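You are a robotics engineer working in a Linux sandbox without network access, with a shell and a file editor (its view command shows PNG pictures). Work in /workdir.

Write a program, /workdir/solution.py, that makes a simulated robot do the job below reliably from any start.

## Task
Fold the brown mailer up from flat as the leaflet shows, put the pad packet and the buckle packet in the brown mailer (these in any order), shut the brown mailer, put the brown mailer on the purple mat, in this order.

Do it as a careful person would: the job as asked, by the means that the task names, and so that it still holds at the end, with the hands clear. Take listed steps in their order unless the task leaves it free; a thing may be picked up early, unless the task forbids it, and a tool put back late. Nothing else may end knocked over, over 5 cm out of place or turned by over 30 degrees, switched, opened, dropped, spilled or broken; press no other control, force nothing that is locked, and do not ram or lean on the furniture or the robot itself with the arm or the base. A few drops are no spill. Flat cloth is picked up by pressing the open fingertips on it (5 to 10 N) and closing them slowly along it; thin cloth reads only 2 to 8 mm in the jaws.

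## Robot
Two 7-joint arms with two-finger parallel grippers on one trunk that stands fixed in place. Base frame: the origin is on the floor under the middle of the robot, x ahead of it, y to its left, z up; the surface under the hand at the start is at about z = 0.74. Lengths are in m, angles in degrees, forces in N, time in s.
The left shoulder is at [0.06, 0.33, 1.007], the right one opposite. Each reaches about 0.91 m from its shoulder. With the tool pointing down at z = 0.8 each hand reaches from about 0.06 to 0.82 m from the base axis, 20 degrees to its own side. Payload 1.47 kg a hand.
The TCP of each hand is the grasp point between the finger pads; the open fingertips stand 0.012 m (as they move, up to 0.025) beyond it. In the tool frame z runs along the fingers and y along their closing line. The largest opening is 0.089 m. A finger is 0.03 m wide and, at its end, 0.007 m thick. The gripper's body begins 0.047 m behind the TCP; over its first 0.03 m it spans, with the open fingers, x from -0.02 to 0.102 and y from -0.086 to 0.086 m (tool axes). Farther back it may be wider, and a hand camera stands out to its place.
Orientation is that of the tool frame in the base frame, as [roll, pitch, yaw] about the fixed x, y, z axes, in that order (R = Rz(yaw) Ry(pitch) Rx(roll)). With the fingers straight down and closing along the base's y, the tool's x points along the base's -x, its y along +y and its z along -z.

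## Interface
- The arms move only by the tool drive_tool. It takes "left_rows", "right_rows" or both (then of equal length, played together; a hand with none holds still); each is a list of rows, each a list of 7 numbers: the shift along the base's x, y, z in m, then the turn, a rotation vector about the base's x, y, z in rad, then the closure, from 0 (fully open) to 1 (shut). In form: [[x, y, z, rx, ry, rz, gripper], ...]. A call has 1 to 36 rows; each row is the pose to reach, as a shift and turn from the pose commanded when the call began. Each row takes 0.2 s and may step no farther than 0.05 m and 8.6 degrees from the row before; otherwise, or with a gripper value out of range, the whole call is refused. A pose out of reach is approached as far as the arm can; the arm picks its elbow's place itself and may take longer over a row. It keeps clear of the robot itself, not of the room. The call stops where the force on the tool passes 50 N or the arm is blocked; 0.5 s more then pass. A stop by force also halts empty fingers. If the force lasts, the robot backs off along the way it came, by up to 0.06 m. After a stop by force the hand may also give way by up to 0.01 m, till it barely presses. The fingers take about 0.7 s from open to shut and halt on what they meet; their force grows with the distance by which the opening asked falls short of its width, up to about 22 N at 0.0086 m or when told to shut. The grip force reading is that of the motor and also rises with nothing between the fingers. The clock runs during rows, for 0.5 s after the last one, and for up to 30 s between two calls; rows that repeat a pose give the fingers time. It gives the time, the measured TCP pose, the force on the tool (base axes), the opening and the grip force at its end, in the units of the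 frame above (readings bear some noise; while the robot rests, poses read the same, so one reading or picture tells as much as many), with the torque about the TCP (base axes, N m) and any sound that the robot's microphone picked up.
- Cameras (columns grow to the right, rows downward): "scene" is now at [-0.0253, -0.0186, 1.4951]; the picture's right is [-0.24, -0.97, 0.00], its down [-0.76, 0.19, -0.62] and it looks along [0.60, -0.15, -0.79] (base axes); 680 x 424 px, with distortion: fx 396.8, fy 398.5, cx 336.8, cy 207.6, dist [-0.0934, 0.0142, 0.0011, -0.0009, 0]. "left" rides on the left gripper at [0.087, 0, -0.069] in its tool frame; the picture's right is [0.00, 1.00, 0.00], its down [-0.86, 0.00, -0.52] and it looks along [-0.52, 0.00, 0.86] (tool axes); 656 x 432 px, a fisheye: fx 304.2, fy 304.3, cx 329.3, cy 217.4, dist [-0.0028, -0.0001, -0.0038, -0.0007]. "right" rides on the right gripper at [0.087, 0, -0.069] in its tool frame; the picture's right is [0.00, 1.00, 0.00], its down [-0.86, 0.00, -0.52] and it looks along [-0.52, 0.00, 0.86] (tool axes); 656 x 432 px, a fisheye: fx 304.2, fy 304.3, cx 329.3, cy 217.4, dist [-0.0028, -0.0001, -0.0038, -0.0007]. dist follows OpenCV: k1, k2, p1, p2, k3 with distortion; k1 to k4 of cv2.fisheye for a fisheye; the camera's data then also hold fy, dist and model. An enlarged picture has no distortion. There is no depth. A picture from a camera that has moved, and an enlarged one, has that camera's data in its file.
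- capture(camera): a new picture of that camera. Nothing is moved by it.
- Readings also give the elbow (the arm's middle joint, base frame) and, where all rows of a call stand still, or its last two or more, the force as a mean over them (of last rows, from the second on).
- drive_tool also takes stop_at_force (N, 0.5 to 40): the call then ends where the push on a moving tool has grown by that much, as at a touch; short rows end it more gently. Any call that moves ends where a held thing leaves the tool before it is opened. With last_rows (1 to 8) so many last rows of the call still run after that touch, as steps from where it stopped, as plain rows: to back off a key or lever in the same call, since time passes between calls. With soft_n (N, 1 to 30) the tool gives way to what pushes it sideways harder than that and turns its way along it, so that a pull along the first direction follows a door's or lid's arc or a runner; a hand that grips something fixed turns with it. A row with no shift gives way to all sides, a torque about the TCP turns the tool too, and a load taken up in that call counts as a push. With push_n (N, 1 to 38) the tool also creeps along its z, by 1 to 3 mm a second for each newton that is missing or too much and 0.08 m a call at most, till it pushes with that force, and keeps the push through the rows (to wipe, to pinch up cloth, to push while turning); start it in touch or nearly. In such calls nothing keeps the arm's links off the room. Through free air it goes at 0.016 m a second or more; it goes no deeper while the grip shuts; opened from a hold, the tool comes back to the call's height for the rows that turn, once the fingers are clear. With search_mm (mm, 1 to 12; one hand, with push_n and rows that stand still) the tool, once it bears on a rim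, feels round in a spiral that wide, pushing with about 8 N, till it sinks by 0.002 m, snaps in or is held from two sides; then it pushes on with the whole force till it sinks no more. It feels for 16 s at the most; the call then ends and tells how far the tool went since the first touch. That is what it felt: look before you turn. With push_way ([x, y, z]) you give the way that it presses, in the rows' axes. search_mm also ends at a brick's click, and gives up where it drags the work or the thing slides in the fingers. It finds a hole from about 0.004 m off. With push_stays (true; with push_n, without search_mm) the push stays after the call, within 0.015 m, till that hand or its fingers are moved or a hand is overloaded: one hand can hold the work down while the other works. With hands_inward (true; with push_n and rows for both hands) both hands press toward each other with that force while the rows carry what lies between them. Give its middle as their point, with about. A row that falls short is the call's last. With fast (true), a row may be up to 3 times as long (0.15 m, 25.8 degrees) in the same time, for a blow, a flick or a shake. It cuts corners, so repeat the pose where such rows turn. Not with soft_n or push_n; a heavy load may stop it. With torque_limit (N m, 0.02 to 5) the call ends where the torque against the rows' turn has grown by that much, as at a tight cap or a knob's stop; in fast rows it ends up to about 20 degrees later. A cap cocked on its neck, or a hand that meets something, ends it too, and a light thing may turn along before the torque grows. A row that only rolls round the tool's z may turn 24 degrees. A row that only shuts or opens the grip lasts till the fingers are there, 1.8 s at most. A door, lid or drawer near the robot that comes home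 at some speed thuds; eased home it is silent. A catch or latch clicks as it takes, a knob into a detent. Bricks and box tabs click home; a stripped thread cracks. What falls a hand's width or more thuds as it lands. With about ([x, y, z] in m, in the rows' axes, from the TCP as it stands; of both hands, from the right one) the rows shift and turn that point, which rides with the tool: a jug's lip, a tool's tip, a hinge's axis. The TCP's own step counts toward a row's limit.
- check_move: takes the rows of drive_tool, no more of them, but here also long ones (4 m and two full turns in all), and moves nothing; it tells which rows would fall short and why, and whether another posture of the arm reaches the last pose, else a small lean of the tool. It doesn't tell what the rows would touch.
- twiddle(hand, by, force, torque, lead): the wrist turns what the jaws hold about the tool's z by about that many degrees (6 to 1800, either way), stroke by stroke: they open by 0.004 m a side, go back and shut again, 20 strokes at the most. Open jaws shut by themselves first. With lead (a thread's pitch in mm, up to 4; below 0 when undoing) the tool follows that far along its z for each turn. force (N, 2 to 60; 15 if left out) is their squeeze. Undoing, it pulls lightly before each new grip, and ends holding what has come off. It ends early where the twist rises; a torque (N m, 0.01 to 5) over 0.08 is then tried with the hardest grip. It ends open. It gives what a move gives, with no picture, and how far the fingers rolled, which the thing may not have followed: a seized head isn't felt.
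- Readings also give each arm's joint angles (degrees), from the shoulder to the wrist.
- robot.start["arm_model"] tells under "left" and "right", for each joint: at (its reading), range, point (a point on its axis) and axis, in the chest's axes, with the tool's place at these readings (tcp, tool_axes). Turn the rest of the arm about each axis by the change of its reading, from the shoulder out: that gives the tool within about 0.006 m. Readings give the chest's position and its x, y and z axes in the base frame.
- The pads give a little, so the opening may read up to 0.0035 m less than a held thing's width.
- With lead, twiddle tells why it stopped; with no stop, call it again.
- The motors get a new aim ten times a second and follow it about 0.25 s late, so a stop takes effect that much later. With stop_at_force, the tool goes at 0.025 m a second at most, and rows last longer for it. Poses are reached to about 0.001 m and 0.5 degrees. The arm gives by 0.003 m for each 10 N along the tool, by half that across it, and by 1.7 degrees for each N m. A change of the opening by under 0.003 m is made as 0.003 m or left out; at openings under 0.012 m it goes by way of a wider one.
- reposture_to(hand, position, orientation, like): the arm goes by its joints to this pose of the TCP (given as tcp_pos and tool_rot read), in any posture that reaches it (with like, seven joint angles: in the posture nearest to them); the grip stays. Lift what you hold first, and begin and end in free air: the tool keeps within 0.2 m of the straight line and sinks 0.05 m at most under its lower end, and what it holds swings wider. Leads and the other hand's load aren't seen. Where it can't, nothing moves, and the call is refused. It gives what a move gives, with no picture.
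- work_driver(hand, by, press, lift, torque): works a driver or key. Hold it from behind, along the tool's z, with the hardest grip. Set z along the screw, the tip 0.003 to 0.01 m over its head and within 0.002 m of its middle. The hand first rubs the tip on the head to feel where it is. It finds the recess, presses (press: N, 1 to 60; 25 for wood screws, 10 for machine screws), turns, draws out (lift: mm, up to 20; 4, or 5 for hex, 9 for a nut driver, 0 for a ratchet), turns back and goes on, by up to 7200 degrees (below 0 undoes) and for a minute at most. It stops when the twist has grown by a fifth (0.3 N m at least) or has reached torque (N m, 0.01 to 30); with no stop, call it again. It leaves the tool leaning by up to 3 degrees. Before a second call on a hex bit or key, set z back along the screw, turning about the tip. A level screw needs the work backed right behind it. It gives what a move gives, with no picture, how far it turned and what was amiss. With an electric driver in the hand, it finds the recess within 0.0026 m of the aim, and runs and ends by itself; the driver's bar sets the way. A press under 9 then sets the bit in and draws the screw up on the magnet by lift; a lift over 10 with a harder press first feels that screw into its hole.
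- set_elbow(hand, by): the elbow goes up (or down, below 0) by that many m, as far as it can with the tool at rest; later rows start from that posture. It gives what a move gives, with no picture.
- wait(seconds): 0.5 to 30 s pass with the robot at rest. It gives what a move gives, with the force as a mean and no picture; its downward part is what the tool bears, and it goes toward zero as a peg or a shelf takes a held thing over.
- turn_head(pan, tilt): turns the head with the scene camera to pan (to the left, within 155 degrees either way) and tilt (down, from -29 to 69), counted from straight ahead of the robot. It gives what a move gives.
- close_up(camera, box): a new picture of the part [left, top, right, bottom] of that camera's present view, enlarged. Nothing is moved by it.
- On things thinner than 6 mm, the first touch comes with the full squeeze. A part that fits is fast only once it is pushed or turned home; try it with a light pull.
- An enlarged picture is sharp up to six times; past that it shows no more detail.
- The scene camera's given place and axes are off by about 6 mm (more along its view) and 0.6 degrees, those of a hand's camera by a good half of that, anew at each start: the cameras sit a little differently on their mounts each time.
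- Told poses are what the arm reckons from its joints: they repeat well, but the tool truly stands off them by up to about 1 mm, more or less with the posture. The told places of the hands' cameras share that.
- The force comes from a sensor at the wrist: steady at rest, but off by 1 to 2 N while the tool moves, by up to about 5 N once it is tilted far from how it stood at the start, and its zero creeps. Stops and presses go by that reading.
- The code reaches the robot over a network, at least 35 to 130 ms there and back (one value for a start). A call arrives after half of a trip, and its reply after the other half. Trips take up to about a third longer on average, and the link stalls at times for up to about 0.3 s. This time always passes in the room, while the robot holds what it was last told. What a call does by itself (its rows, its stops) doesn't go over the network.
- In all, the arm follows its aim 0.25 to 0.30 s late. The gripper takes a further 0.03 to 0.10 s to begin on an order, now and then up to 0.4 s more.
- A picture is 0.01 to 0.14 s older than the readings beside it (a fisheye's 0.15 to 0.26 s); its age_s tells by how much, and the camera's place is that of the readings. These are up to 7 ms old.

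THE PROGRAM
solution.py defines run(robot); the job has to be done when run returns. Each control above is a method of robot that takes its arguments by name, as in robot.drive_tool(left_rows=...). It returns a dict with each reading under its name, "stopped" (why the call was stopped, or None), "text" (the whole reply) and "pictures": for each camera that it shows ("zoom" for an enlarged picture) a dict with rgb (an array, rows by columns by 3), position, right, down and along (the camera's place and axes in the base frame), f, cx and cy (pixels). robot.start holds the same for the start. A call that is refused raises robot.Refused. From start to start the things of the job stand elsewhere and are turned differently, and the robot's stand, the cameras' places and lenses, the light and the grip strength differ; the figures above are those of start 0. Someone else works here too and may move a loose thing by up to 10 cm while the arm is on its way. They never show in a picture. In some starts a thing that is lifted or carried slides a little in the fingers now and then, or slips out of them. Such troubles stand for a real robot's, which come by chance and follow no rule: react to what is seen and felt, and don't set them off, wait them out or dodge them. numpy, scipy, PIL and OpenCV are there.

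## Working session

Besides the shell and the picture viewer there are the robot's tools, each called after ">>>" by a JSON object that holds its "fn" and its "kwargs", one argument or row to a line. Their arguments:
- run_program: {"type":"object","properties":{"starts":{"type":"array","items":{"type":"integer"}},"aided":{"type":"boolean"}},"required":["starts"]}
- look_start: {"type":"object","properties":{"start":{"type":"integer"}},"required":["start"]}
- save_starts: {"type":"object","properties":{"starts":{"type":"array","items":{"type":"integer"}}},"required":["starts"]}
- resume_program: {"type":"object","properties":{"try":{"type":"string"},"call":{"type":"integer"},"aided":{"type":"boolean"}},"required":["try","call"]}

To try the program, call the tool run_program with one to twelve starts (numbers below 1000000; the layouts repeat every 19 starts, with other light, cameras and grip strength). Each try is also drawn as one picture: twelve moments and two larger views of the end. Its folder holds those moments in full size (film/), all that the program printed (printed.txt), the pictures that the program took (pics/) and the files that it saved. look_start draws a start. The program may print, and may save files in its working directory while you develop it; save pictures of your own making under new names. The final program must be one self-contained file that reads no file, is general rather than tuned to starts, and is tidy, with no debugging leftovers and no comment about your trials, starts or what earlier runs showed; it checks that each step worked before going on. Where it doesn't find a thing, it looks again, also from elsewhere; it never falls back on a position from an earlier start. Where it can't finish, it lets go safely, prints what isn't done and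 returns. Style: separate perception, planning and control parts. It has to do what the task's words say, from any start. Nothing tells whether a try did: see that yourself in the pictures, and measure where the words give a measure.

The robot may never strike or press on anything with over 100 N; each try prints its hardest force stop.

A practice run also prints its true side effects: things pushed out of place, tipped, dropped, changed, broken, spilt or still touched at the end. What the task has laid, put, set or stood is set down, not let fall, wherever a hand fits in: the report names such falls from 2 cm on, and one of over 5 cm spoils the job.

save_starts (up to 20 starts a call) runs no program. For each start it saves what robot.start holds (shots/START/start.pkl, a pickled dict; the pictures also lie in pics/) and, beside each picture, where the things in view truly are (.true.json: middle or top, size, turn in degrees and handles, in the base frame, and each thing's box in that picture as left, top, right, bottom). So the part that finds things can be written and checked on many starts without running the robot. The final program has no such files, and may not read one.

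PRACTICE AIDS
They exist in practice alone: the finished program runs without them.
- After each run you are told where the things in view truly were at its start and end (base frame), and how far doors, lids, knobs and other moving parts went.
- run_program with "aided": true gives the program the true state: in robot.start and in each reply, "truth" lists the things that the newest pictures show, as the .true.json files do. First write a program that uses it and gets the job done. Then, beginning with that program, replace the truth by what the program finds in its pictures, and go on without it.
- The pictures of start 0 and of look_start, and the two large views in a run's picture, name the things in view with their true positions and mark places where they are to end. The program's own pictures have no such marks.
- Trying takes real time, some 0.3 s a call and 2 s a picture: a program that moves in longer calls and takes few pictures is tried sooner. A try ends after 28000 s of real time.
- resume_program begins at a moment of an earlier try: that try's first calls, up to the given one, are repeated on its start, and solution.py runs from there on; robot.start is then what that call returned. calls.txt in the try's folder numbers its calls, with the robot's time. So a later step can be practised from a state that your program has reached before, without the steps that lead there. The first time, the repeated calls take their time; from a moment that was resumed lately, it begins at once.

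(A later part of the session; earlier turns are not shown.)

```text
truly, parts that move: brown mailer right inner wall turns from 90 (shut) to 0 (open) degrees: 0 at the start, 0 to 110.3 on the way, 87.1 at the end; brown mailer right wall top turns from 90 (shut) to 0 (open) degrees: 0.1 at the start, 0 to 94.1 on the way, 92.2 at the end; brown mailer right outer wall turns from 90 (shut) to 0 (open) degrees: 1 at the start, -0 to 90.5 on the way, 89.5 at the end; brown mailer right back ear turns from 90 (shut) to 0 (open) degrees: -0 at the start, -72.3 to 155.1 on the way, 89.5 at the end; brown mailer right front ear turns from 90 (shut) to 0 (open) degrees: -0 at the start, -52.9 to 160.1 on the way, 89.5 at the end; brown mailer right lid wing turns from 90 (shut) to 0 (open) degrees: 0 at the start, -9.7 to 152 on the way, 88.9 at the end; brown mailer back wall turns from 90 (shut) to 0 (open) degrees: -0 at the start, -0 to 161 on the way, 91.1 at the end; brown mailer front wall turns from 90 (shut) to 0 (open) degrees: 0 at the start, -0.1 to 153.2 on the way, 89.3 at the end

start 175: the program ran to its end; ended at 925 s after 462 calls; force stops 0; side effects: none; picture: runs/088_start175/film.png
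truly, at the start (base frame, m): brown mailer middle [0.525, -0.103, 0.741], turned -46.0 degrees; pad packet middle [0.503, 0.155, 0.748], turned -36.0 degrees; brown mailer inside top [0.528, -0.1, 0.743], turned -46.0 degrees; buckle packet middle [0.703, 0.331, 0.748], turned 149.0 degrees; purple mat top [0.57, -0.4, 0.742], turned -90.0 degrees; brown mailer right front ear middle [0.543, -0.235, 0.741], turned to -0.0 degrees (shut 90.0, open 0.0); brown mailer front wall middle [0.468, -0.158, 0.741], turned to 0.0 degrees (shut 90.0, open 0.0); lamp box middle [0.46, 0.721, 0.761], turned -3.0 degrees; brown mailer right outer wall middle [0.607, -0.187, 0.741], turned to -0.0 degrees (shut 90.0, open 0.0); brown mailer right wall top middle [0.629, -0.21, 0.741], turned to -0.0 degrees (shut 90.0, open 0.0); brown mailer right inner wall middle [0.65, -0.232, 0.741], turned to -0.0 degrees (shut 90.0, open 0.0); header sign middle [0.64, 0.745, 0.785], turned 0.0 degrees; pad box middle [0.46, 0.809, 0.756], turned -2.0 degrees; brown mailer left front ear middle [0.394, -0.08, 0.741], turned to -0.0 degrees (shut 90.0, open 0.0); brown mailer right back ear middle [0.656, -0.126, 0.741], turned to 0.0 degrees (shut 90.0, open 0.0); brown mailer back wall middle [0.583, -0.047, 0.741], turned to -0.0 degrees (shut 90.0, open 0.0)
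truly, at the end (base frame, m): brown mailer middle [0.568, -0.401, 0.743], turned -89.0 degrees; pad packet middle [0.572, -0.376, 0.753], turned -180.0 degrees; brown mailer front wall middle [0.517, -0.402, 0.772], turned to 89.3 degrees (shut 90.0, open 0.0); brown mailer tuck flap middle [0.52, -0.402, 0.771], turned to 88.4 degrees (shut 90.0, open 0.0); brown mailer lid middle [0.569, -0.401, 0.798], turned to 91.2 degrees (shut 90.0, open 0.0); brown mailer right wall top middle [0.57, -0.486, 0.8], turned to 92.1 degrees (shut 90.0, open 0.0); brown mailer right front ear middle [0.54, -0.486, 0.771], turned to 89.4 degrees (shut 90.0, open 0.0); brown mailer left wall top middle [0.567, -0.316, 0.8], turned to 92.8 degrees (shut 90.0, open 0.0); brown mailer right lid wing middle [0.571, -0.478, 0.778], turned to 88.9 degrees (shut 90.0, open 0.0); brown mailer left front ear middle [0.538, -0.316, 0.771], turned to 89.5 degrees (shut 90.0, open 0.0); brown mailer right inner wall middle [0.57, -0.482, 0.773], turned to 87.2 degrees (shut 90.0, open 0.0); brown mailer right outer wall middle [0.57, -0.489, 0.772], turned to 89.5 degrees (shut 90.0, open 0.0); brown mailer left lid wing middle [0.568, -0.324, 0.778], turned to 89.6 degrees (shut 90.0, open 0.0); brown mailer left inner wall middle [0.567, -0.32, 0.772], turned to 86.4 degrees (shut 90.0, open 0.0); brown mailer left outer wall middle [0.567, -0.312, 0.772], turned to 89.5 degrees (shut 90.0, open 0.0); brown mailer back wall middle [0.619, -0.4, 0.772], turned to 91.1 degrees (shut 90.0, open 0.0)
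truly, parts that move: brown mailer right front ear turns from 90 (shut) to 0 (open) degrees: -0 at the start, -60.6 to 161.2 on the way, 89.4 at the end; brown mailer front wall turns from 90 (shut) to 0 (open) degrees: 0 at the start, -0.2 to 155.6 on the way, 89.3 at the end; brown mailer right outer wall turns from 90 (shut) to 0 (open) degrees: -0 at the start, -0 to 90.4 on the way, 89.5 at the end; brown mailer right wall top turns from 90 (shut) to 0 (open) degrees: -0 at the start, -0 to 94.9 on the way, 92.1 at the end; brown mailer right inner wall turns from 90 (shut) to 0 (open) degrees: -0 at the start, -0 to 110.1 on the way, 87.2 at the end; brown mailer left front ear turns from 90 (shut) to 0 (open) degrees: -0 at the start, -60.6 to 161.5 on the way, 89.5 at the end; brown mailer right back ear turns from 90 (shut) to 0 (open) degrees: 0 at the start, -67.2 to 154.6 on the way, 89.4 at the end; brown mailer back wall turns from 90 (shut) to 0 (open) degrees: -0 at the start, -0 to 159.9 on the way, 91.1 at the end

start 176: the program ran to its end; ended at 844 s after 417 calls; force stops 0; side effects: none; picture: runs/088_start176/film.png
truly, at the start (base frame, m): brown mailer middle [0.467, -0.047, 0.741], turned -136.0 degrees; pad packet middle [0.531, 0.221, 0.748], turned -171.0 degrees; brown mailer inside top [0.47, -0.05, 0.743], turned -136.0 degrees; buckle packet middle [0.381, 0.162, 0.748], turned -89.0 degrees; purple mat top [0.52, -0.4, 0.742], turned -90.0 degrees; brown mailer right back ear middle [0.444, -0.178, 0.741], turned to 0.0 degrees (shut 90.0, open 0.0); brown mailer right outer wall middle [0.383, -0.128, 0.741], turned to -0.0 degrees (shut 90.0, open 0.0); brown mailer right wall top middle [0.36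, -0.15, 0.741], turned to -0.0 degrees (shut 90.0, open 0.0); brown mailer right inner wall middle [0.337, -0.171, 0.741], turned to -0.0 degrees (shut 90.0, open 0.0); brown mailer right lid wing middle [0.507, -0.229, 0.741], turned to 0.0 degrees (shut 90.0, open 0.0); brown mailer back wall middle [0.523, -0.104, 0.741], turned to -0.0 degrees (shut 90.0, open 0.0); brown mailer left front ear middle [0.49, 0.084, 0.741], turned to -0.0 degrees (shut 90.0, open 0.0); brown mailer right front ear middle [0.335, -0.064, 0.741], turned to -0.0 degrees (shut 90.0, open 0.0); brown mailer lid middle [0.577, -0.161, 0.741], turned to -0.0 degrees (shut 90.0, open 0.0); brown mailer front wall middle [0.412, 0.011, 0.741], turned to 0.0 degrees (shut 90.0, open 0.0); brown mailer left outer wall middle [0.552, 0.034, 0.741], turned to -0.0 degrees (shut 90.0, open 0.0)
truly, at the end (base frame, m): brown mailer middle [0.523, -0.4, 0.743], turned -90.0 degrees; pad packet middle [0.527, -0.376, 0.753], turned 1.0 degrees; brown mailer front wall middle [0.471, -0.4, 0.772], turned to 89.3 degrees (shut 90.0, open 0.0); brown mailer tuck flap middle [0.474, -0.4, 0.771], turned to 88.3 degrees (shut 90.0, open 0.0); brown mailer lid middle [0.524, -0.4, 0.798], turned to 91.2 degrees (shut 90.0, open 0.0); brown mailer right wall top middle [0.523, -0.485, 0.8], turned to 92.5 degrees (shut 90.0, open 0.0); brown mailer right front ear middle [0.494, -0.485, 0.771], turned to 89.5 degrees (shut 90.0, open 0.0); brown mailer right lid wing middle [0.524, -0.478, 0.778], turned to 88.9 degrees (shut 90.0, open 0.0); brown mailer left wall top middle [0.523, -0.315, 0.8], turned to 92.9 degrees (shut 90.0, open 0.0); brown mailer right inner wall middle [0.523, -0.482, 0.773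], turned to 86.8 degrees (shut 90.0, open 0.0); brown mailer right outer wall middle [0.523, -0.489, 0.772], turned to 89.5 degrees (shut 90.0, open 0.0); brown mailer left front ear middle [0.494, -0.315, 0.771], turned to 89.5 degrees (shut 90.0, open 0.0); brown mailer left lid wing middle [0.524, -0.323, 0.778], turned to 89.0 degrees (shut 90.0, open 0.0); brown mailer left inner wall middle [0.523, -0.319, 0.772], turned to 86.4 degrees (shut 90.0, open 0.0); brown mailer left outer wall middle [0.523, -0.312, 0.772], turned to 89.5 degrees (shut 90.0, open 0.0); brown mailer back wall middle [0.574, -0.4, 0.772], turned to 91.1 degrees (shut 90.0, open 0.0)
truly, parts that move: brown mailer right back ear turns from 90 (shut) to 0 (open) degrees: 0 at the start, -71.8 to 155 on the way, 89.5 at the end; brown mailer right outer wall turns from 90 (shut) to 0 (open) degrees: -0 at the start, -0 to 90.4 on the way, 89.5 at the end; brown mailer right wall top turns from 90 (shut) to 0 (open) degrees: -0 at the start, -0 to 94.1 on the way, 92.5 at the end; brown mailer right inner wall turns from 90 (shut) to 0 (open) degrees: -0 at the start, -0 to 110 on the way, 86.8 at the end; brown mailer right lid wing turns from 90 (shut) to 0 (open) degrees: 0 at the start, -9.6 to 152.5 on the way, 88.9 at the end; brown mailer back wall turns from 90 (shut) to 0 (open) degrees: -0 at the start, -0 to 160.9 on the way, 91.1 at the end; brown mailer left front ear turns from 90 (shut) to 0 (open) degrees: -0 at the start, -61.6 to 160.7 on the way, 89.5 at the end; brown mailer right front ear turns from 90 (shut) to 0 (open) degrees: -0 at the start, -61.6 to 160.3 on the way, 89.5 at the end

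start 177: the program ran to its end; ended at 816 s after 407 calls; force stops 0; side effects: none; picture: runs/088_start177/film.png
truly, at the start (base frame, m): brown mailer middle [0.514, 0.032, 0.741], turned -69.0 degrees; pad packet middle [0.437, 0.315, 0.748], turned -147.0 degrees; brown mailer inside top [0.518, 0.033, 0.743], turned -69.0 degrees; buckle packet middle [0.588, 0.302, 0.748], turned -27.0 degrees; purple mat top [0.57, -0.35, 0.742], turned -90.0 degrees; brown mailer right front ear middle [0.479, -0.096, 0.741], turned to -0.0 degrees (shut 90.0, open 0.0); brown mailer left inner wall middle [0.45, 0.2, 0.741], turned to -0.0 degrees (shut 90.0, open 0.0); brown mailer front wall middle [0.44, 0.004, 0.741], turned to 0.0 degrees (shut 90.0, open 0.0); brown mailer right outer wall middle [0.556, -0.077, 0.741], turned to -0.0 degrees (shut 90.0, open 0.0); brown mailer left wall top middle [0.461, 0.171, 0.741], turned to -0.0 degrees (shut 90.0, open 0.0); brown mailer right wall top middle [0.567, -0.107, 0.741], turned to -0.0 degrees (shut 90.0, open 0.0); brown mailer left outer wall middle [0.473, 0.141, 0.741], turned to -0.0 degrees (shut 90.0, open 0.0); brown mailer right inner wall middle [0.578, -0.136, 0.741], turned to -0.0 degrees (shut 90.0, open 0.0); brown mailer left front ear middle [0.403, 0.104, 0.741], turned to -0.0 degrees (shut 90.0, open 0.0); brown mailer left back ear middle [0.549, 0.16, 0.741], turned to 0.0 degrees (shut 90.0, open 0.0); brown mailer right back ear middle [0.626, -0.041, 0.741], turned to 0.0 degrees (shut 90.0, open 0.0)
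truly, at the end (base frame, m): brown mailer middle [0.572, -0.351, 0.743], turned -89.0 degrees; pad packet middle [0.577, -0.324, 0.753], turned 1.0 degrees; brown mailer inside top [0.576, -0.351, 0.745], turned -89.0 degrees; purple mat top [0.57, -0.35, 0.742], turned -90.0 degrees; brown mailer front wall middle [0.52, -0.351, 0.772], turned to 89.3 degrees (shut 90.0, open 0.0); brown mailer tuck flap middle [0.523, -0.351, 0.771], turned to 88.4 degrees (shut 90.0, open 0.0); brown mailer right wall top middle [0.573, -0.436, 0.8], turned to 92.5 degrees (shut 90.0, open 0.0); brown mailer right front ear middle [0.544, -0.436, 0.771], turned to 89.5 degrees (shut 90.0, open 0.0); brown mailer lid middle [0.573, -0.351, 0.798], turned to 91.2 degrees (shut 90.0, open 0.0); brown mailer right lid wing middle [0.574, -0.428, 0.778], turned to 89.5 degrees (shut 90.0, open 0.0); brown mailer right inner wall middle [0.573, -0.432, 0.773], turned to 86.8 degrees (shut 90.0, open 0.0); brown mailer right outer wall middle [0.573, -0.439, 0.772], turned to 89.5 degrees (shut 90.0, open 0.0); brown mailer left wall top middle [0.571, -0.266, 0.8], turned to 92.5 degrees (shut 90.0, open 0.0); brown mailer left front ear middle [0.542, -0.266, 0.771], turned to 89.8 degrees (shut 90.0, open 0.0); brown mailer left lid wing middle [0.572, -0.273, 0.778], turned to 88.9 degrees (shut 90.0, open 0.0); brown mailer left inner wall middle [0.571, -0.269, 0.773], turned to 86.7 degrees (shut 90.0, open 0.0)
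truly, parts that move: brown mailer right front ear turns from 90 (shut) to 0 (open) degrees: -0 at the start, -69.3 to 159.2 on the way, 89.5 at the end; brown mailer left inner wall turns from 90 (shut) to 0 (open) degrees: -0 at the start, -0 to 109.8 on the way, 86.7 at the end; brown mailer front wall turns from 90 (shut) to 0 (open) degrees: 0 at the start, -0.1 to 158.3 on the way, 89.3 at the end; brown mailer right outer wall turns from 90 (shut) to 0 (open) degrees: -0 at the start, -0 to 90.4 on the way, 89.5 at the end; brown mailer left wall top turns from 90 (shut) to 0 (open) degrees: -0 at the start, -0.6 to 94.7 on the way, 92.5 at the end; brown mailer right wall top turns from 90 (shut) to 0 (open) degrees: -0 at the start, -0 to 94.8 on the way, 92.5 at the end; brown mailer left outer wall turns from 90 (shut) to 0 (open) degrees: -0 at the start, -1.1 to 90.4 on the way, 89.5 at the end; brown mailer right inner wall turns from 90 (shut) to 0 (open) degrees: -0 at the start, -0 to 109.6 on the way, 86.8 at the end

start 178: the program ran to its end; ended at 846 s after 402 calls; force stops 0; side effects: none; picture: runs/088_start178/film.png
truly, at the start (base frame, m): brown mailer middle [0.567, -0.083, 0.741], turned -63.0 degrees; pad packet middle [0.835, 0.209, 0.748], turned -152.0 degrees; brown mailer inside top [0.571, -0.081, 0.743], turned -63.0 degrees; buckle packet middle [0.601, 0.33, 0.748], turned -140.0 degrees; purple mat top [0.62, -0.45, 0.742], turned -90.0 degrees; brown mailer left inner wall middle [0.485, 0.077, 0.741], turned to -0.0 degrees (shut 90.0, open 0.0); brown mailer left wall top middle [0.499, 0.049, 0.741], turned to -0.0 degrees (shut 90.0, open 0.0); brown mailer left outer wall middle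 [0.514, 0.021, 0.741], turned to -0.0 degrees (shut 90.0, open 0.0); brown mailer front wall middle [0.496, -0.119, 0.741], turned to 0.0 degrees (shut 90.0, open 0.0); brown mailer left front ear middle [0.448, -0.023, 0.741], turned to -0.0 degrees (shut 90.0, open 0.0); brown mailer left back ear middle [0.588, 0.048, 0.741], turned to 0.0 degrees (shut 90.0, open 0.0); brown mailer right front ear middle [0.546, -0.214, 0.741], turned to -0.0 degrees (shut 90.0, open 0.0); brown mailer left lid wing middle [0.664, 0.076, 0.741], turned to 0.0 degrees (shut 90.0, open 0.0); brown mailer right outer wall middle [0.62, -0.187, 0.741], turned to -0.0 degrees (shut 90.0, open 0.0); brown mailer right wall top middle [0.635, -0.215, 0.741], turned to -0.0 degrees (shut 90.0, open 0.0); brown mailer right inner wall middle [0.649, -0.243, 0.741], turned to -0.0 degrees (shut 90.0, open 0.0)
truly, at the end (base frame, m): brown mailer middle [0.609, -0.439, 0.743], turned -89.0 degrees; pad packet middle [0.615, -0.411, 0.753], turned 1.0 degrees; brown mailer inside top [0.613, -0.439, 0.745], turned -89.0 degrees; purple mat top [0.62, -0.45, 0.742], turned -90.0 degrees; brown mailer front wall middle [0.557, -0.44, 0.772], turned to 89.3 degrees (shut 90.0, open 0.0); brown mailer tuck flap middle [0.56, -0.44, 0.771], turned to 88.4 degrees (shut 90.0, open 0.0); brown mailer lid middle [0.609, -0.439, 0.798], turned to 91.2 degrees (shut 90.0, open 0.0); brown mailer left front ear middle [0.578, -0.354, 0.771], turned to 89.6 degrees (shut 90.0, open 0.0); brown mailer left wall top middle [0.607, -0.353, 0.8], turned to 92.7 degrees (shut 90.0, open 0.0); brown mailer right front ear middle [0.581, -0.524, 0.771], turned to 89.5 degrees (shut 90.0, open 0.0); brown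 mailer right wall top middle [0.61, -0.524, 0.8], turned to 92.4 degrees (shut 90.0, open 0.0); brown mailer left lid wing middle [0.608, -0.361, 0.778], turned to 88.9 degrees (shut 90.0, open 0.0); brown mailer left inner wall middle [0.607, -0.357, 0.773], turned to 86.6 degrees (shut 90.0, open 0.0); brown mailer left outer wall middle [0.607, -0.35, 0.772], turned to 89.5 degrees (shut 90.0, open 0.0); brown mailer right lid wing middle [0.611, -0.516, 0.778], turned to 89.1 degrees (shut 90.0, open 0.0); brown mailer right inner wall middle [0.61, -0.52, 0.773], turned to 86.9 degrees (shut 90.0, open 0.0)
truly, parts that move: brown mailer left inner wall turns from 90 (shut) to 0 (open) degrees: -0 at the start, -0 to 109 on the way, 86.6 at the end; brown mailer left wall top turns from 90 (shut) to 0 (open) degrees: -0 at the start, -0.6 to 94.6 on the way, 92.7 at the end; brown mailer left outer wall turns from 90 (shut) to 0 (open) degrees: -0 at the start, -1.1 to 90.4 on the way, 89.5 at the end; brown mailer front wall turns from 90 (shut) to 0 (open) degrees: 0 at the start, -0.7 to 151.5 on the way, 89.3 at the end; brown mailer left front ear turns from 90 (shut) to 0 (open) degrees: -0 at the start, -46.8 to 161.5 on the way, 89.6 at the end; brown mailer left back ear turns from 90 (shut) to 0 (open) degrees: 0 at the start, -71.1 to 157.1 on the way, 89.5 at the end; brown mailer right front ear turns from 90 (shut) to 0 (open) degrees: -0 at the start, -46.8 to 159.2 on the way, 89.5 at the end; brown mailer left lid wing turns from 90 (shut) to 0 (open) degrees: 0 at the start, 0 to 152.7 on the way, 88.9 at the end

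start 179: the program ran to its end; ended at 850 s after 417 calls; force stops 0; side effects: none; picture: runs/088_start179/film.png
truly, at the start (base frame, m): brown mailer middle [0.43, -0.156, 0.742], turned -60.0 degrees; pad packet middle [0.345, 0.15, 0.748], turned 4.0 degrees; brown mailer inside top [0.434, -0.154, 0.743], turned -60.0 degrees; buckle packet middle [0.55, 0.197, 0.748], turned -36.0 degrees; purple mat top [0.47, -0.45, 0.742], turned -90.0 degrees; brown mailer front wall middle [0.361, -0.196, 0.742], turned to -0.0 degrees (shut 90.0, open 0.0); brown mailer right front ear middle [0.416, -0.288, 0.742], turned to -0.0 degrees (shut 90.0, open 0.0); brown mailer right outer wall middle [0.489, -0.257, 0.742], turned to 1.1 degrees (shut 90.0, open 0.0); brown mailer right wall top middle [0.505, -0.285, 0.743], turned to 0.0 degrees (shut 90.0, open 0.0); brown mailer left inner wall middle [0.34, 0.0, 0.742], turned to 0.0 degrees (shut 90.0, open 0.0); brown mailer right inner wall middle [0.52, -0.311, 0.743], turned to 0.0 degrees (shut 90.0, open 0.0); brown mailer back wall middle [0.499, -0.116, 0.742], turned to -0.0 degrees (shut 90.0, open 0.0); brown mailer left wall top middle [0.355, -0.027, 0.742], turned to 0.0 degrees (shut 90.0, open 0.0); brown mailer right back ear middle [0.552, -0.209, 0.742], turned to -0.0 degrees (shut 90.0, open 0.0); brown mailer left back ear middle [0.444, -0.024, 0.742], turned to 0.0 degrees (shut 90.0, open 0.0); brown mailer left front ear middle [0.308, -0.102, 0.742], turned to 0.0 degrees (shut 90.0, open 0.0)
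truly, at the end (base frame, m): brown mailer middle [0.471, -0.449, 0.743], turned -89.0 degrees; pad packet middle [0.474, -0.422, 0.753], turned -178.0 degrees; brown mailer lid middle [0.471, -0.449, 0.798], turned to 91.2 degrees (shut 90.0, open 0.0); brown mailer front wall middle [0.419, -0.45, 0.772], turned to 89.3 degrees (shut 90.0, open 0.0); brown mailer left wall top middle [0.469, -0.364, 0.8], turned to 92.6 degrees (shut 90.0, open 0.0); brown mailer tuck flap middle [0.422, -0.45, 0.771], turned to 88.3 degrees (shut 90.0, open 0.0); brown mailer left front ear middle [0.44, -0.364, 0.771], turned to 89.7 degrees (shut 90.0, open 0.0); brown mailer right wall top middle [0.472, -0.534, 0.8], turned to 92.1 degrees (shut 90.0, open 0.0); brown mailer left lid wing middle [0.47, -0.372, 0.778], turned to 88.9 degrees (shut 90.0, open 0.0); brown mailer left inner wall middle [0.469, -0.368, 0.773], turned to 86.7 degrees (shut 90.0, open 0.0); brown mailer left outer wall middle [0.469, -0.36, 0.772], turned to 89.5 degrees (shut 90.0, open 0.0); brown mailer right front ear middle [0.443, -0.535, 0.771], turned to 89.4 degrees (shut 90.0, open 0.0); brown mailer right lid wing middle [0.473, -0.526, 0.778], turned to 88.9 degrees (shut 90.0, open 0.0); brown mailer right inner wall middle [0.472, -0.53, 0.773], turned to 87.1 degrees (shut 90.0, open 0.0); brown mailer right outer wall middle [0.472, -0.537, 0.772], turned to 89.5 degrees (shut 90.0, open 0.0); brown mailer back wall middle [0.522, -0.448, 0.772], turned to 91.1 degrees (shut 90.0, open 0.0)
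truly, parts that move: brown mailer front wall turns from 90 (shut) to 0 (open) degrees: -0 at the start, -0 to 156.2 on the way, 89.3 at the end; brown mailer right front ear turns from 90 (shut) to 0 (open) degrees: -0 at the start, -62.6 to 161.8 on the way, 89.4 at the end; brown mailer right outer wall turns from 90 (shut) to 0 (open) degrees: 1.1 at the start, 0 to 90.5 on the way, 89.5 at the end; brown mailer right wall top turns from 90 (shut) to 0 (open) degrees: 0 at the start, 0 to 94.3 on the way, 92.1 at the end; brown mailer left inner wall turns from 90 (shut) to 0 (open) degrees: 0 at the start, 0 to 109.5 on the way, 86.7 at the end; brown mailer right inner wall turns from 90 (shut) to 0 (open) degrees: 0 at the start, 0 to 109.9 on the way, 87.1 at the end; brown mailer back wall turns from 90 (shut) to 0 (open) degrees: -0 at the start, -0 to 161.3 on the way, 91.1 at the end; brown mailer left wall top turns from 90 (shut) to 0 (open) degrees: 0 at the start, -0.6 to 94.2 on the way, 92.6 at the end

start 180: the program ran to its end; ended at 826 s after 390 calls; force stops 0; side effects: none; picture: runs/088_start180/film.png
truly, at the start (base frame, m): brown mailer middle [0.458, -0.076, 0.741], turned -19.0 degrees; pad packet middle [0.355, 0.307, 0.748], turned 22.0 degrees; brown mailer inside top [0.46, -0.072, 0.743], turned -19.0 degrees; buckle packet middle [0.64, 0.28, 0.748], turned 134.0 degrees; purple mat top [0.47, -0.35, 0.742], turned -90.0 degrees; lamp box middle [0.36, 0.771, 0.761], turned -3.0 degrees; brown mailer front wall middle [0.432, -0.151, 0.741], turned to 0.0 degrees (shut 90.0, open 0.0); header sign middle [0.54, 0.795, 0.785], turned 0.0 degrees; pad box middle [0.36, 0.859, 0.756], turned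 -2.0 degrees; brown mailer right front ear middle [0.534, -0.185, 0.741], turned to -0.0 degrees (shut 90.0, open 0.0); brown mailer left front ear middle [0.331, -0.115, 0.741], turned to -0.0 degrees (shut 90.0, open 0.0); brown mailer right outer wall middle [0.569, -0.114, 0.741], turned to -0.0 degrees (shut 90.0, open 0.0); brown mailer left outer wall middle [0.348, -0.037, 0.741], turned to -0.0 degrees (shut 90.0, open 0.0); brown mailer right wall top middle [0.599, -0.125, 0.741], turned to -0.0 degrees (shut 90.0, open 0.0); brown mailer back wall middle [0.485, 0.0, 0.741], turned to -0.0 degrees (shut 90.0, open 0.0); brown mailer left wall top middle [0.318, -0.027, 0.741], turned to -0.0 degrees (shut 90.0, open 0.0)
truly, at the end (base frame, m): brown mailer middle [0.472, -0.349, 0.743], turned -90.0 degrees; pad packet middle [0.478, -0.324, 0.753], turned -180.0 degrees; brown mailer right wall top middle [0.473, -0.435, 0.8], turned to 92.2 degrees (shut 90.0, open 0.0); brown mailer right front ear middle [0.443, -0.435, 0.771], turned to 89.5 degrees (shut 90.0, open 0.0); brown mailer lid middle [0.473, -0.349, 0.798], turned to 91.2 degrees (shut 90.0, open 0.0); brown mailer front wall middle [0.421, -0.35, 0.772], turned to 89.3 degrees (shut 90.0, open 0.0); brown mailer tuck flap middle [0.424, -0.35, 0.771], turned to 88.4 degrees (shut 90.0, open 0.0); brown mailer right lid wing middle [0.474, -0.427, 0.778], turned to 88.9 degrees (shut 90.0, open 0.0); brown mailer right inner wall middle [0.473, -0.431, 0.773], turned to 87.0 degrees (shut 90.0, open 0.0); brown mailer right outer wall middle [0.473, -0.438, 0.772], turned to 89.5 degrees (shut 90.0, open 0.0); brown mailer left wall top middle [0.472, -0.264, 0.8], turned to 92.6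 degrees (shut 90.0, open 0.0); brown mailer back wall middle [0.523, -0.349, 0.772], turned to 91.1 degrees (shut 90.0, open 0.0); brown mailer left front ear middle [0.443, -0.264, 0.771], turned to 89.6 degrees (shut 90.0, open 0.0); brown mailer left lid wing middle [0.473, -0.272, 0.778], turned to 88.9 degrees (shut 90.0, open 0.0); brown mailer left inner wall middle [0.472, -0.268, 0.773], turned to 86.7 degrees (shut 90.0, open 0.0); brown mailer left outer wall middle [0.472, -0.261, 0.772], turned to 89.5 degrees (shut 90.0, open 0.0)
truly, parts that move: brown mailer front wall turns from 90 (shut) to 0 (open) degrees: 0 at the start, 0 to 156.6 on the way, 89.3 at the end; brown mailer right front ear turns from 90 (shut) to 0 (open) degrees: -0 at the start, -63.8 to 159.4 on the way, 89.5 at the end; brown mailer left front ear turns from 90 (shut) to 0 (open) degrees: -0 at the start, -63.8 to 163.4 on the way, 89.6 at the end; brown mailer right outer wall turns from 90 (shut) to 0 (open) degrees: -0 at the start, -0 to 90.4 on the way, 89.5 at the end; brown mailer left outer wall turns from 90 (shut) to 0 (open) degrees: -0 at the start, -1.1 to 90.5 on the way, 89.5 at the end; brown mailer right wall top turns from 90 (shut) to 0 (open) degrees: -0 at the start, -0 to 94.1 on the way, 92.2 at the end; brown mailer back wall turns from 90 (shut) to 0 (open) degrees: -0 at the start, -0 to 161.1 on the way, 91.1 at the end; brown mailer left wall top turns from 90 (shut) to 0 (open) degrees: -0 at the start, -0.6 to 94.4 on the way, 92.6 at the end

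start 181: the program ran to its end; ended at 825 s after 409 calls; force stops 0; side effects: none; picture: runs/088_start181/film.png
truly, at the start (base frame, m): brown mailer middle [0.483, 0.019, 0.741], turned -103.0 degrees; pad packet middle [0.728, 0.32, 0.748], turned -75.0 degrees; brown mailer inside top [0.486, 0.018, 0.743], turned -103.0 degrees; buckle packet middle [0.71, 0.427, 0.748], turned -177.0 degrees; purple mat top [0.57, -0.35, 0.742], turned -90.0 degrees; brown mailer right outer wall middle [0.456, -0.095, 0.741], turned to -0.0 degrees (shut 90.0, open 0.0); brown mailer right wall top middle [0.449, -0.126, 0.741], turned to -0.0 degrees (shut 90.0, open 0.0); brown mailer right inner wall middle [0.442, -0.156, 0.741], turned to -0.0 degrees (shut 90.0, open 0.0); brown mailer right front ear middle [0.382, -0.068, 0.741], turned to -0.0 degrees (shut 90.0, open 0.0); brown mailer right back ear middle [0.535, -0.104, 0.741], turned to 0.0 degrees (shut 90.0, open 0.0); brown mailer front wall middle [0.405, 0.037, 0.741], turned to 0.0 degrees (shut 90.0, open 0.0); brown mailer back wall middle [0.561, 0.001, 0.741], turned to -0.0 degrees (shut 90.0, open 0.0); brown mailer right lid wing middle [0.615, -0.112, 0.741], turned to 0.0 degrees (shut 90.0, open 0.0); brown mailer lid middle [0.637, -0.017, 0.741], turned to -0.0 degrees (shut 90.0, open 0.0); lamp box middle [0.46, 0.771, 0.761], turned -3.0 degrees; brown mailer left outer wall middle [0.509, 0.133, 0.741], turned to -0.0 degrees (shut 90.0, open 0.0)
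truly, at the end (base frame, m): brown mailer middle [0.574, -0.35, 0.743], turned -89.0 degrees; pad packet middle [0.58, -0.324, 0.753], turned -179.0 degrees; brown mailer front wall middle [0.522, -0.351, 0.772], turned to 89.3 degrees (shut 90.0, open 0.0); brown mailer tuck flap middle [0.525, -0.351, 0.771], turned to 88.4 degrees (shut 90.0, open 0.0); brown mailer right wall top middle [0.575, -0.436, 0.8], turned to 92.6 degrees (shut 90.0, open 0.0); brown mailer right front ear middle [0.546, -0.436, 0.771], turned to 89.4 degrees (shut 90.0, open 0.0); brown mailer lid middle [0.575, -0.35, 0.798], turned to 91.2 degrees (shut 90.0, open 0.0); brown mailer right lid wing middle [0.576, -0.428, 0.778], turned to 88.9 degrees (shut 90.0, open 0.0); brown mailer right inner wall middle [0.575, -0.432, 0.773], turned to 86.7 degrees (shut 90.0, open 0.0); brown mailer right outer wall middle [0.575, -0.439, 0.772], turned to 89.5 degrees (shut 90.0, open 0.0); brown mailer left wall top middle [0.573, -0.265, 0.8], turned to 92.5 degrees (shut 90.0, open 0.0); brown mailer left front ear middle [0.544, -0.266, 0.771], turned to 89.5 degrees (shut 90.0, open 0.0); brown mailer left lid wing middle [0.574, -0.273, 0.778], turned to 88.9 degrees (shut 90.0, open 0.0); brown mailer left inner wall middle [0.573, -0.269, 0.773], turned to 86.8 degrees (shut 90.0, open 0.0); brown mailer left outer wall middle [0.573, -0.262, 0.772], turned to 89.5 degrees (shut 90.0, open 0.0); brown mailer back wall middle [0.625, -0.35, 0.772], turned to 91.1 degrees (shut 90.0, open 0.0)
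truly, parts that move: brown mailer right outer wall turns from 90 (shut) to 0 (open) degrees: -0 at the start, -0 to 90.5 on the way, 89.5 at the end; brown mailer right wall top turns from 90 (shut) to 0 (open) degrees: -0 at the start, -0 to 94.8 on the way, 92.6 at the end; brown mailer right inner wall turns from 90 (shut) to 0 (open) degrees: -0 at the start, -0 to 109.8 on the way, 86.7 at the end; brown mailer right front ear turns from 90 (shut) to 0 (open) degrees: -0 at the start, -67.1 to 158 on the way, 89.4 at the end; brown mailer right back ear turns from 90 (shut) to 0 (open) degrees: 0 at the start, -72.4 to 156.9 on the way, 89.5 at the end; brown mailer front wall turns from 90 (shut) to 0 (open) degrees: 0 at the start, -0.1 to 157.7 on the way, 89.3 at the end; brown mailer back wall turns from 90 (shut) to 0 (open) degrees: -0 at the start, -0 to 161.1 on the way, 91.1 at the end; brown mailer right lid wing turns from 90 (shut) to 0 (open) degrees: 0 at the start, -9.4 to 154.4 on the way, 88.9 at the end

start 182: the program ran to its end; ended at 827 s after 405 calls; force stops 0; side effects: none; picture: runs/088_start182/film.png
truly, at the start (base frame, m): brown mailer middle [0.52, -0.035, 0.741], turned -118.0 degrees; pad packet middle [0.529, 0.342, 0.748], turned 41.0 degrees; brown mailer inside top [0.523, -0.037, 0.743], turned -118.0 degrees; buckle packet middle [0.42, 0.247, 0.748], turned -129.0 degrees; purple mat top [0.57, -0.35, 0.742], turned -90.0 degrees; brown mailer right inner wall middle [0.436, -0.194, 0.741], turned to -0.0 degrees (shut 90.0, open 0.0); brown mailer right wall top middle [0.45, -0.167, 0.741], turned to -0.0 degrees (shut 90.0, open 0.0); brown mailer right outer wall middle [0.465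, -0.139, 0.741], turned to -0.0 degrees (shut 90.0, open 0.0); brown mailer right front ear middle [0.4, -0.094, 0.741], turned to -0.0 degrees (shut 90.0, open 0.0); brown mailer right back ear middle [0.539, -0.167, 0.741], turned to 0.0 degrees (shut 90.0, open 0.0); brown mailer left front ear middle [0.5, 0.096, 0.741], turned to -0.0 degrees (shut 90.0, open 0.0); brown mailer right lid wing middle [0.615, -0.196, 0.741], turned to 0.0 degrees (shut 90.0, open 0.0); brown mailer front wall middle [0.449, 0.002, 0.741], turned to 0.0 degrees (shut 90.0, open 0.0); brown mailer back wall middle [0.591, -0.073, 0.741], turned to -0.0 degrees (shut 90.0, open 0.0); brown mailer left inner wall middle [0.604, 0.124, 0.741], turned to -0.0 degrees (shut 90.0, open 0.0); brown mailer left wall top middle [0.589, 0.096, 0.741], turned to -0.0 degrees (shut 90.0, open 0.0)
truly, at the end (base frame, m): brown mailer middle [0.57, -0.349, 0.743], turned -89.0 degrees; pad packet middle [0.573, -0.323, 0.753], turned 0.0 degrees; brown mailer front wall middle [0.518, -0.35, 0.772], turned to 89.3 degrees (shut 90.0, open 0.0); brown mailer tuck flap middle [0.521, -0.35, 0.771], turned to 88.3 degrees (shut 90.0, open 0.0); brown mailer right wall top middle [0.571, -0.435, 0.8], turned to 92.4 degrees (shut 90.0, open 0.0); brown mailer right front ear middle [0.542, -0.435, 0.771], turned to 89.5 degrees (shut 90.0, open 0.0); brown mailer lid middle [0.571, -0.349, 0.798], turned to 91.2 degrees (shut 90.0, open 0.0); brown mailer right lid wing middle [0.572, -0.427, 0.778], turned to 88.9 degrees (shut 90.0, open 0.0); brown mailer right inner wall middle [0.571, -0.431, 0.773], turned to 86.9 degrees (shut 90.0, open 0.0); brown mailer right outer wall middle [0.571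, -0.438, 0.772], turned to 89.5 degrees (shut 90.0, open 0.0); brown mailer left wall top middle [0.569, -0.264, 0.8], turned to 92.6 degrees (shut 90.0, open 0.0); brown mailer left front ear middle [0.54, -0.265, 0.771], turned to 89.8 degrees (shut 90.0, open 0.0); brown mailer left lid wing middle [0.57, -0.272, 0.778], turned to 88.9 degrees (shut 90.0, open 0.0); brown mailer left inner wall middle [0.569, -0.268, 0.773], turned to 86.7 degrees (shut 90.0, open 0.0); brown mailer left outer wall middle [0.569, -0.261, 0.772], turned to 89.5 degrees (shut 90.0, open 0.0); brown mailer back wall middle [0.621, -0.349, 0.772], turned to 91.1 degrees (shut 90.0, open 0.0)
truly, parts that move: brown mailer right inner wall turns from 90 (shut) to 0 (open) degrees: -0 at the start, -0 to 110.1 on the way, 86.9 at the end; brown mailer right wall top turns from 90 (shut) to 0 (open) degrees: -0 at the start, -0 to 94.3 on the way, 92.4 at the end; brown mailer right outer wall turns from 90 (shut) to 0 (open) degrees: -0 at the start, -0 to 90.5 on the way, 89.5 at the end; brown mailer right front ear turns from 90 (shut) to 0 (open) degrees: -0 at the start, -45.9 to 160.4 on the way, 89.5 at the end; brown mailer right back ear turns from 90 (shut) to 0 (open) degrees: 0 at the start, -73.1 to 154.6 on the way, 89.5 at the end; brown mailer left front ear turns from 90 (shut) to 0 (open) degrees: -0 at the start, -45.9 to 160.6 on the way, 89.8 at the end; brown mailer right lid wing turns from 90 (shut) to 0 (open) degrees: 0 at the start, -8.3 to 153.9 on the way, 88.9 at the end; brown mailer front wall turns from 90 (shut) to 0 (open) degrees: 0 at the start, -0.1 to 151.3 on the way, 89.3 at the end

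start 183: the program ran to its end; ended at 843 s after 407 calls; force stops 0; side effects: none; picture: runs/088_start183/film.png
truly, at the start (base frame, m): brown mailer middle [0.617, 0.097, 0.741], turned -151.0 degrees; pad packet middle [0.526, 0.332, 0.748], turned 158.0 degrees; brown mailer inside top [0.619, 0.093, 0.743], turned -151.0 degrees; buckle packet middle [0.775, 0.319, 0.748], turned -137.0 degrees; purple mat top [0.62, -0.4, 0.742], turned -90.0 degrees; brown mailer right inner wall middle [0.46, 0.009, 0.741], turned to -0.0 degrees (shut 90.0, open 0.0); brown mailer right wall top middle [0.487, 0.024, 0.741], turned to -0.0 degrees (shut 90.0, open 0.0); brown mailer right back ear middle [0.562, -0.024, 0.741], turned to 0.0 degrees (shut 90.0, open 0.0); brown mailer right outer wall middle [0.515, 0.04, 0.741], turned to -0.0 degrees (shut 90.0, open 0.0); brown mailer right lid wing middle [0.61, -0.089, 0.741], turned to 0.0 degrees (shut 90.0, open 0.0); brown mailer right front ear middle [0.485, 0.113, 0.741], turned to -0.0 degrees (shut 90.0, open 0.0); brown mailer back wall middle [0.656, 0.027, 0.741], turned to -0.0 degrees (shut 90.0, open 0.0); brown mailer lid middle [0.695, -0.041, 0.741], turned to -0.0 degrees (shut 90.0, open 0.0); brown mailer front wall middle [0.578, 0.166, 0.741], turned to 0.0 degrees (shut 90.0, open 0.0); brown mailer tuck flap middle [0.731, -0.106, 0.741], turned to -0.0 degrees (shut 90.0, open 0.0); brown mailer left front ear middle [0.672, 0.218, 0.741], turned to -0.0 degrees (shut 90.0, open 0.0)
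truly, at the end (base frame, m): brown mailer middle [0.621, -0.401, 0.743], turned -89.0 degrees; pad packet middle [0.623, -0.374, 0.753], turned 2.0 degrees; brown mailer front wall middle [0.569, -0.401, 0.772], turned to 89.3 degrees (shut 90.0, open 0.0); brown mailer tuck flap middle [0.572, -0.401, 0.771], turned to 88.4 degrees (shut 90.0, open 0.0); brown mailer lid middle [0.622, -0.401, 0.798], turned to 91.2 degrees (shut 90.0, open 0.0); brown mailer right front ear middle [0.593, -0.486, 0.771], turned to 89.6 degrees (shut 90.0, open 0.0); brown mailer right wall top middle [0.623, -0.486, 0.8], turned to 92.3 degrees (shut 90.0, open 0.0); brown mailer left front ear middle [0.591, -0.316, 0.771], turned to 89.7 degrees (shut 90.0, open 0.0); brown mailer left wall top middle [0.62, -0.315, 0.8], turned to 92.4 degrees (shut 90.0, open 0.0); brown mailer right lid wing middle [0.623, -0.478, 0.778], turned to 88.9 degrees (shut 90.0, open 0.0); brown mailer right inner wall middle [0.622, -0.482, 0.773], turned to 86.9 degrees (shut 90.0, open 0.0); brown mailer right outer wall middle [0.623, -0.489, 0.772], turned to 89.5 degrees (shut 90.0, open 0.0); brown mailer left lid wing middle [0.621, -0.323, 0.778], turned to 88.9 degrees (shut 90.0, open 0.0); brown mailer left inner wall middle [0.62, -0.319, 0.773], turned to 86.9 degrees (shut 90.0, open 0.0); brown mailer left outer wall middle [0.62, -0.312, 0.772], turned to 89.5 degrees (shut 90.0, open 0.0); brown mailer back wall middle [0.672, -0.4, 0.772], turned to 91.1 degrees (shut 90.0, open 0.0)
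truly, parts that move: brown mailer right inner wall turns from 90 (shut) to 0 (open) degrees: -0 at the start, -0 to 110.3 on the way, 86.9 at the end; brown mailer right wall top turns from 90 (shut) to 0 (open) degrees: -0 at the start, -0 to 94.2 on the way, 92.3 at the end; brown mailer right back ear turns from 90 (shut) to 0 (open) degrees: 0 at the start, -72.7 to 154 on the way, 89.5 at the end; brown mailer right outer wall turns from 90 (shut) to 0 (open) degrees: -0 at the start, -0 to 90.5 on the way, 89.5 at the end; brown mailer right lid wing turns from 90 (shut) to 0 (open) degrees: 0 at the start, -7.2 to 152.3 on the way, 88.9 at the end; brown mailer right front ear turns from 90 (shut) to 0 (open) degrees: -0 at the start, -47.7 to 160.9 on the way, 89.6 at the end; brown mailer back wall turns from 90 (shut) to 0 (open) degrees: -0 at the start, -0 to 161.2 on the way, 91.1 at the end; brown mailer lid turns from 90 (shut) to 0 (open) degrees: -0 at the start, -12.2 to 91.3 on the way, 91.2 at the end
```

```bash
cd /workdir; ls runs | tail -20; for d in runs/088*; do echo "== $d"; cat $d/printed.txt | head -10; done; cat mk; wc -l solution.py; diff -r src src_087 && echo same
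```

```text
086_start169
086_start171
087_start103
087_start122
087_start141
087_start160
087_start161
087_start169
088_start172
088_start173
088_start174
088_start175
088_start176
088_start177
088_start178
088_start179
088_start180
088_start181
088_start182
088_start183
== runs/088_start172
== runs/088_start173
== runs/088_start174
== runs/088_start175
== runs/088_start176
== runs/088_start177
== runs/088_start178
== runs/088_start179
== runs/088_start180
== runs/088_start181
== runs/088_start182
== runs/088_start183
#!/bin/bash
# mk final | mk "cfg python" [run step]
cd /workdir; cat src/[a-e]_*.py > solution.py
if [ "$1" != final ]; then cat dev/wrap.py >> solution.py; [ -f dev/hook.py ] && cat dev/hook.py >> solution.py; echo "CFG.update($1)" >> solution.py
 if [ -n "$2" ]; then l=$(grep "'what': '[a-z ]*$3" runs/$2*/states.txt | head -1); echo "CFG.update(resume=$l)" >> solution.py; base=$(cat runs/$2*/base 2>/dev/null || echo 0); echo "resume at call $(( $(echo "$l" | sed "s/{'n': \([0-9]*\).*/\1/") + base ))"; fi
fi; python3 -m py_compile solution.py
2153 solution.py
same
```

```bash
cd /workdir; cat dev/inside.py; python3 dev/inside.py 088; ls -la pics/t.png
```

```text
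# montage: last look into the tray before the lid is shut, per run
import sys,glob,cv2,numpy as np,json
ims=[]
for d in sorted(glob.glob('/workdir/runs/%s_*'%sys.argv[1])):
    P=sorted(glob.glob(d+'/pics/*.png')); k=max([i for i,f in enumerate(P) if f.endswith('left.png')])
    Zs=[f for f in P[k:] if f.endswith('zoom.png')]
    if len(Zs)<11: continue
    im=cv2.imread(Zs[10]); h,w=im.shape[:2]; im=im[h//4:,w//4:3*w//4]; im=np.uint8(255*(im/255)**0.6)
    im=cv2.resize(im,(240,225)); cv2.putText(im,d.split('start')[1],(3,18),0,0.6,(0,0,255),2); ims.append(im)
ims+=[ims[0]*0]*(-len(ims)%6)
cv2.imwrite('/workdir/pics/t.png',np.vstack([np.hstack(ims[i:i+6]) for i in range(0,len(ims),6)]))
-rw-r--r-- 1 agent agent 857628 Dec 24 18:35 pics/t.png
```

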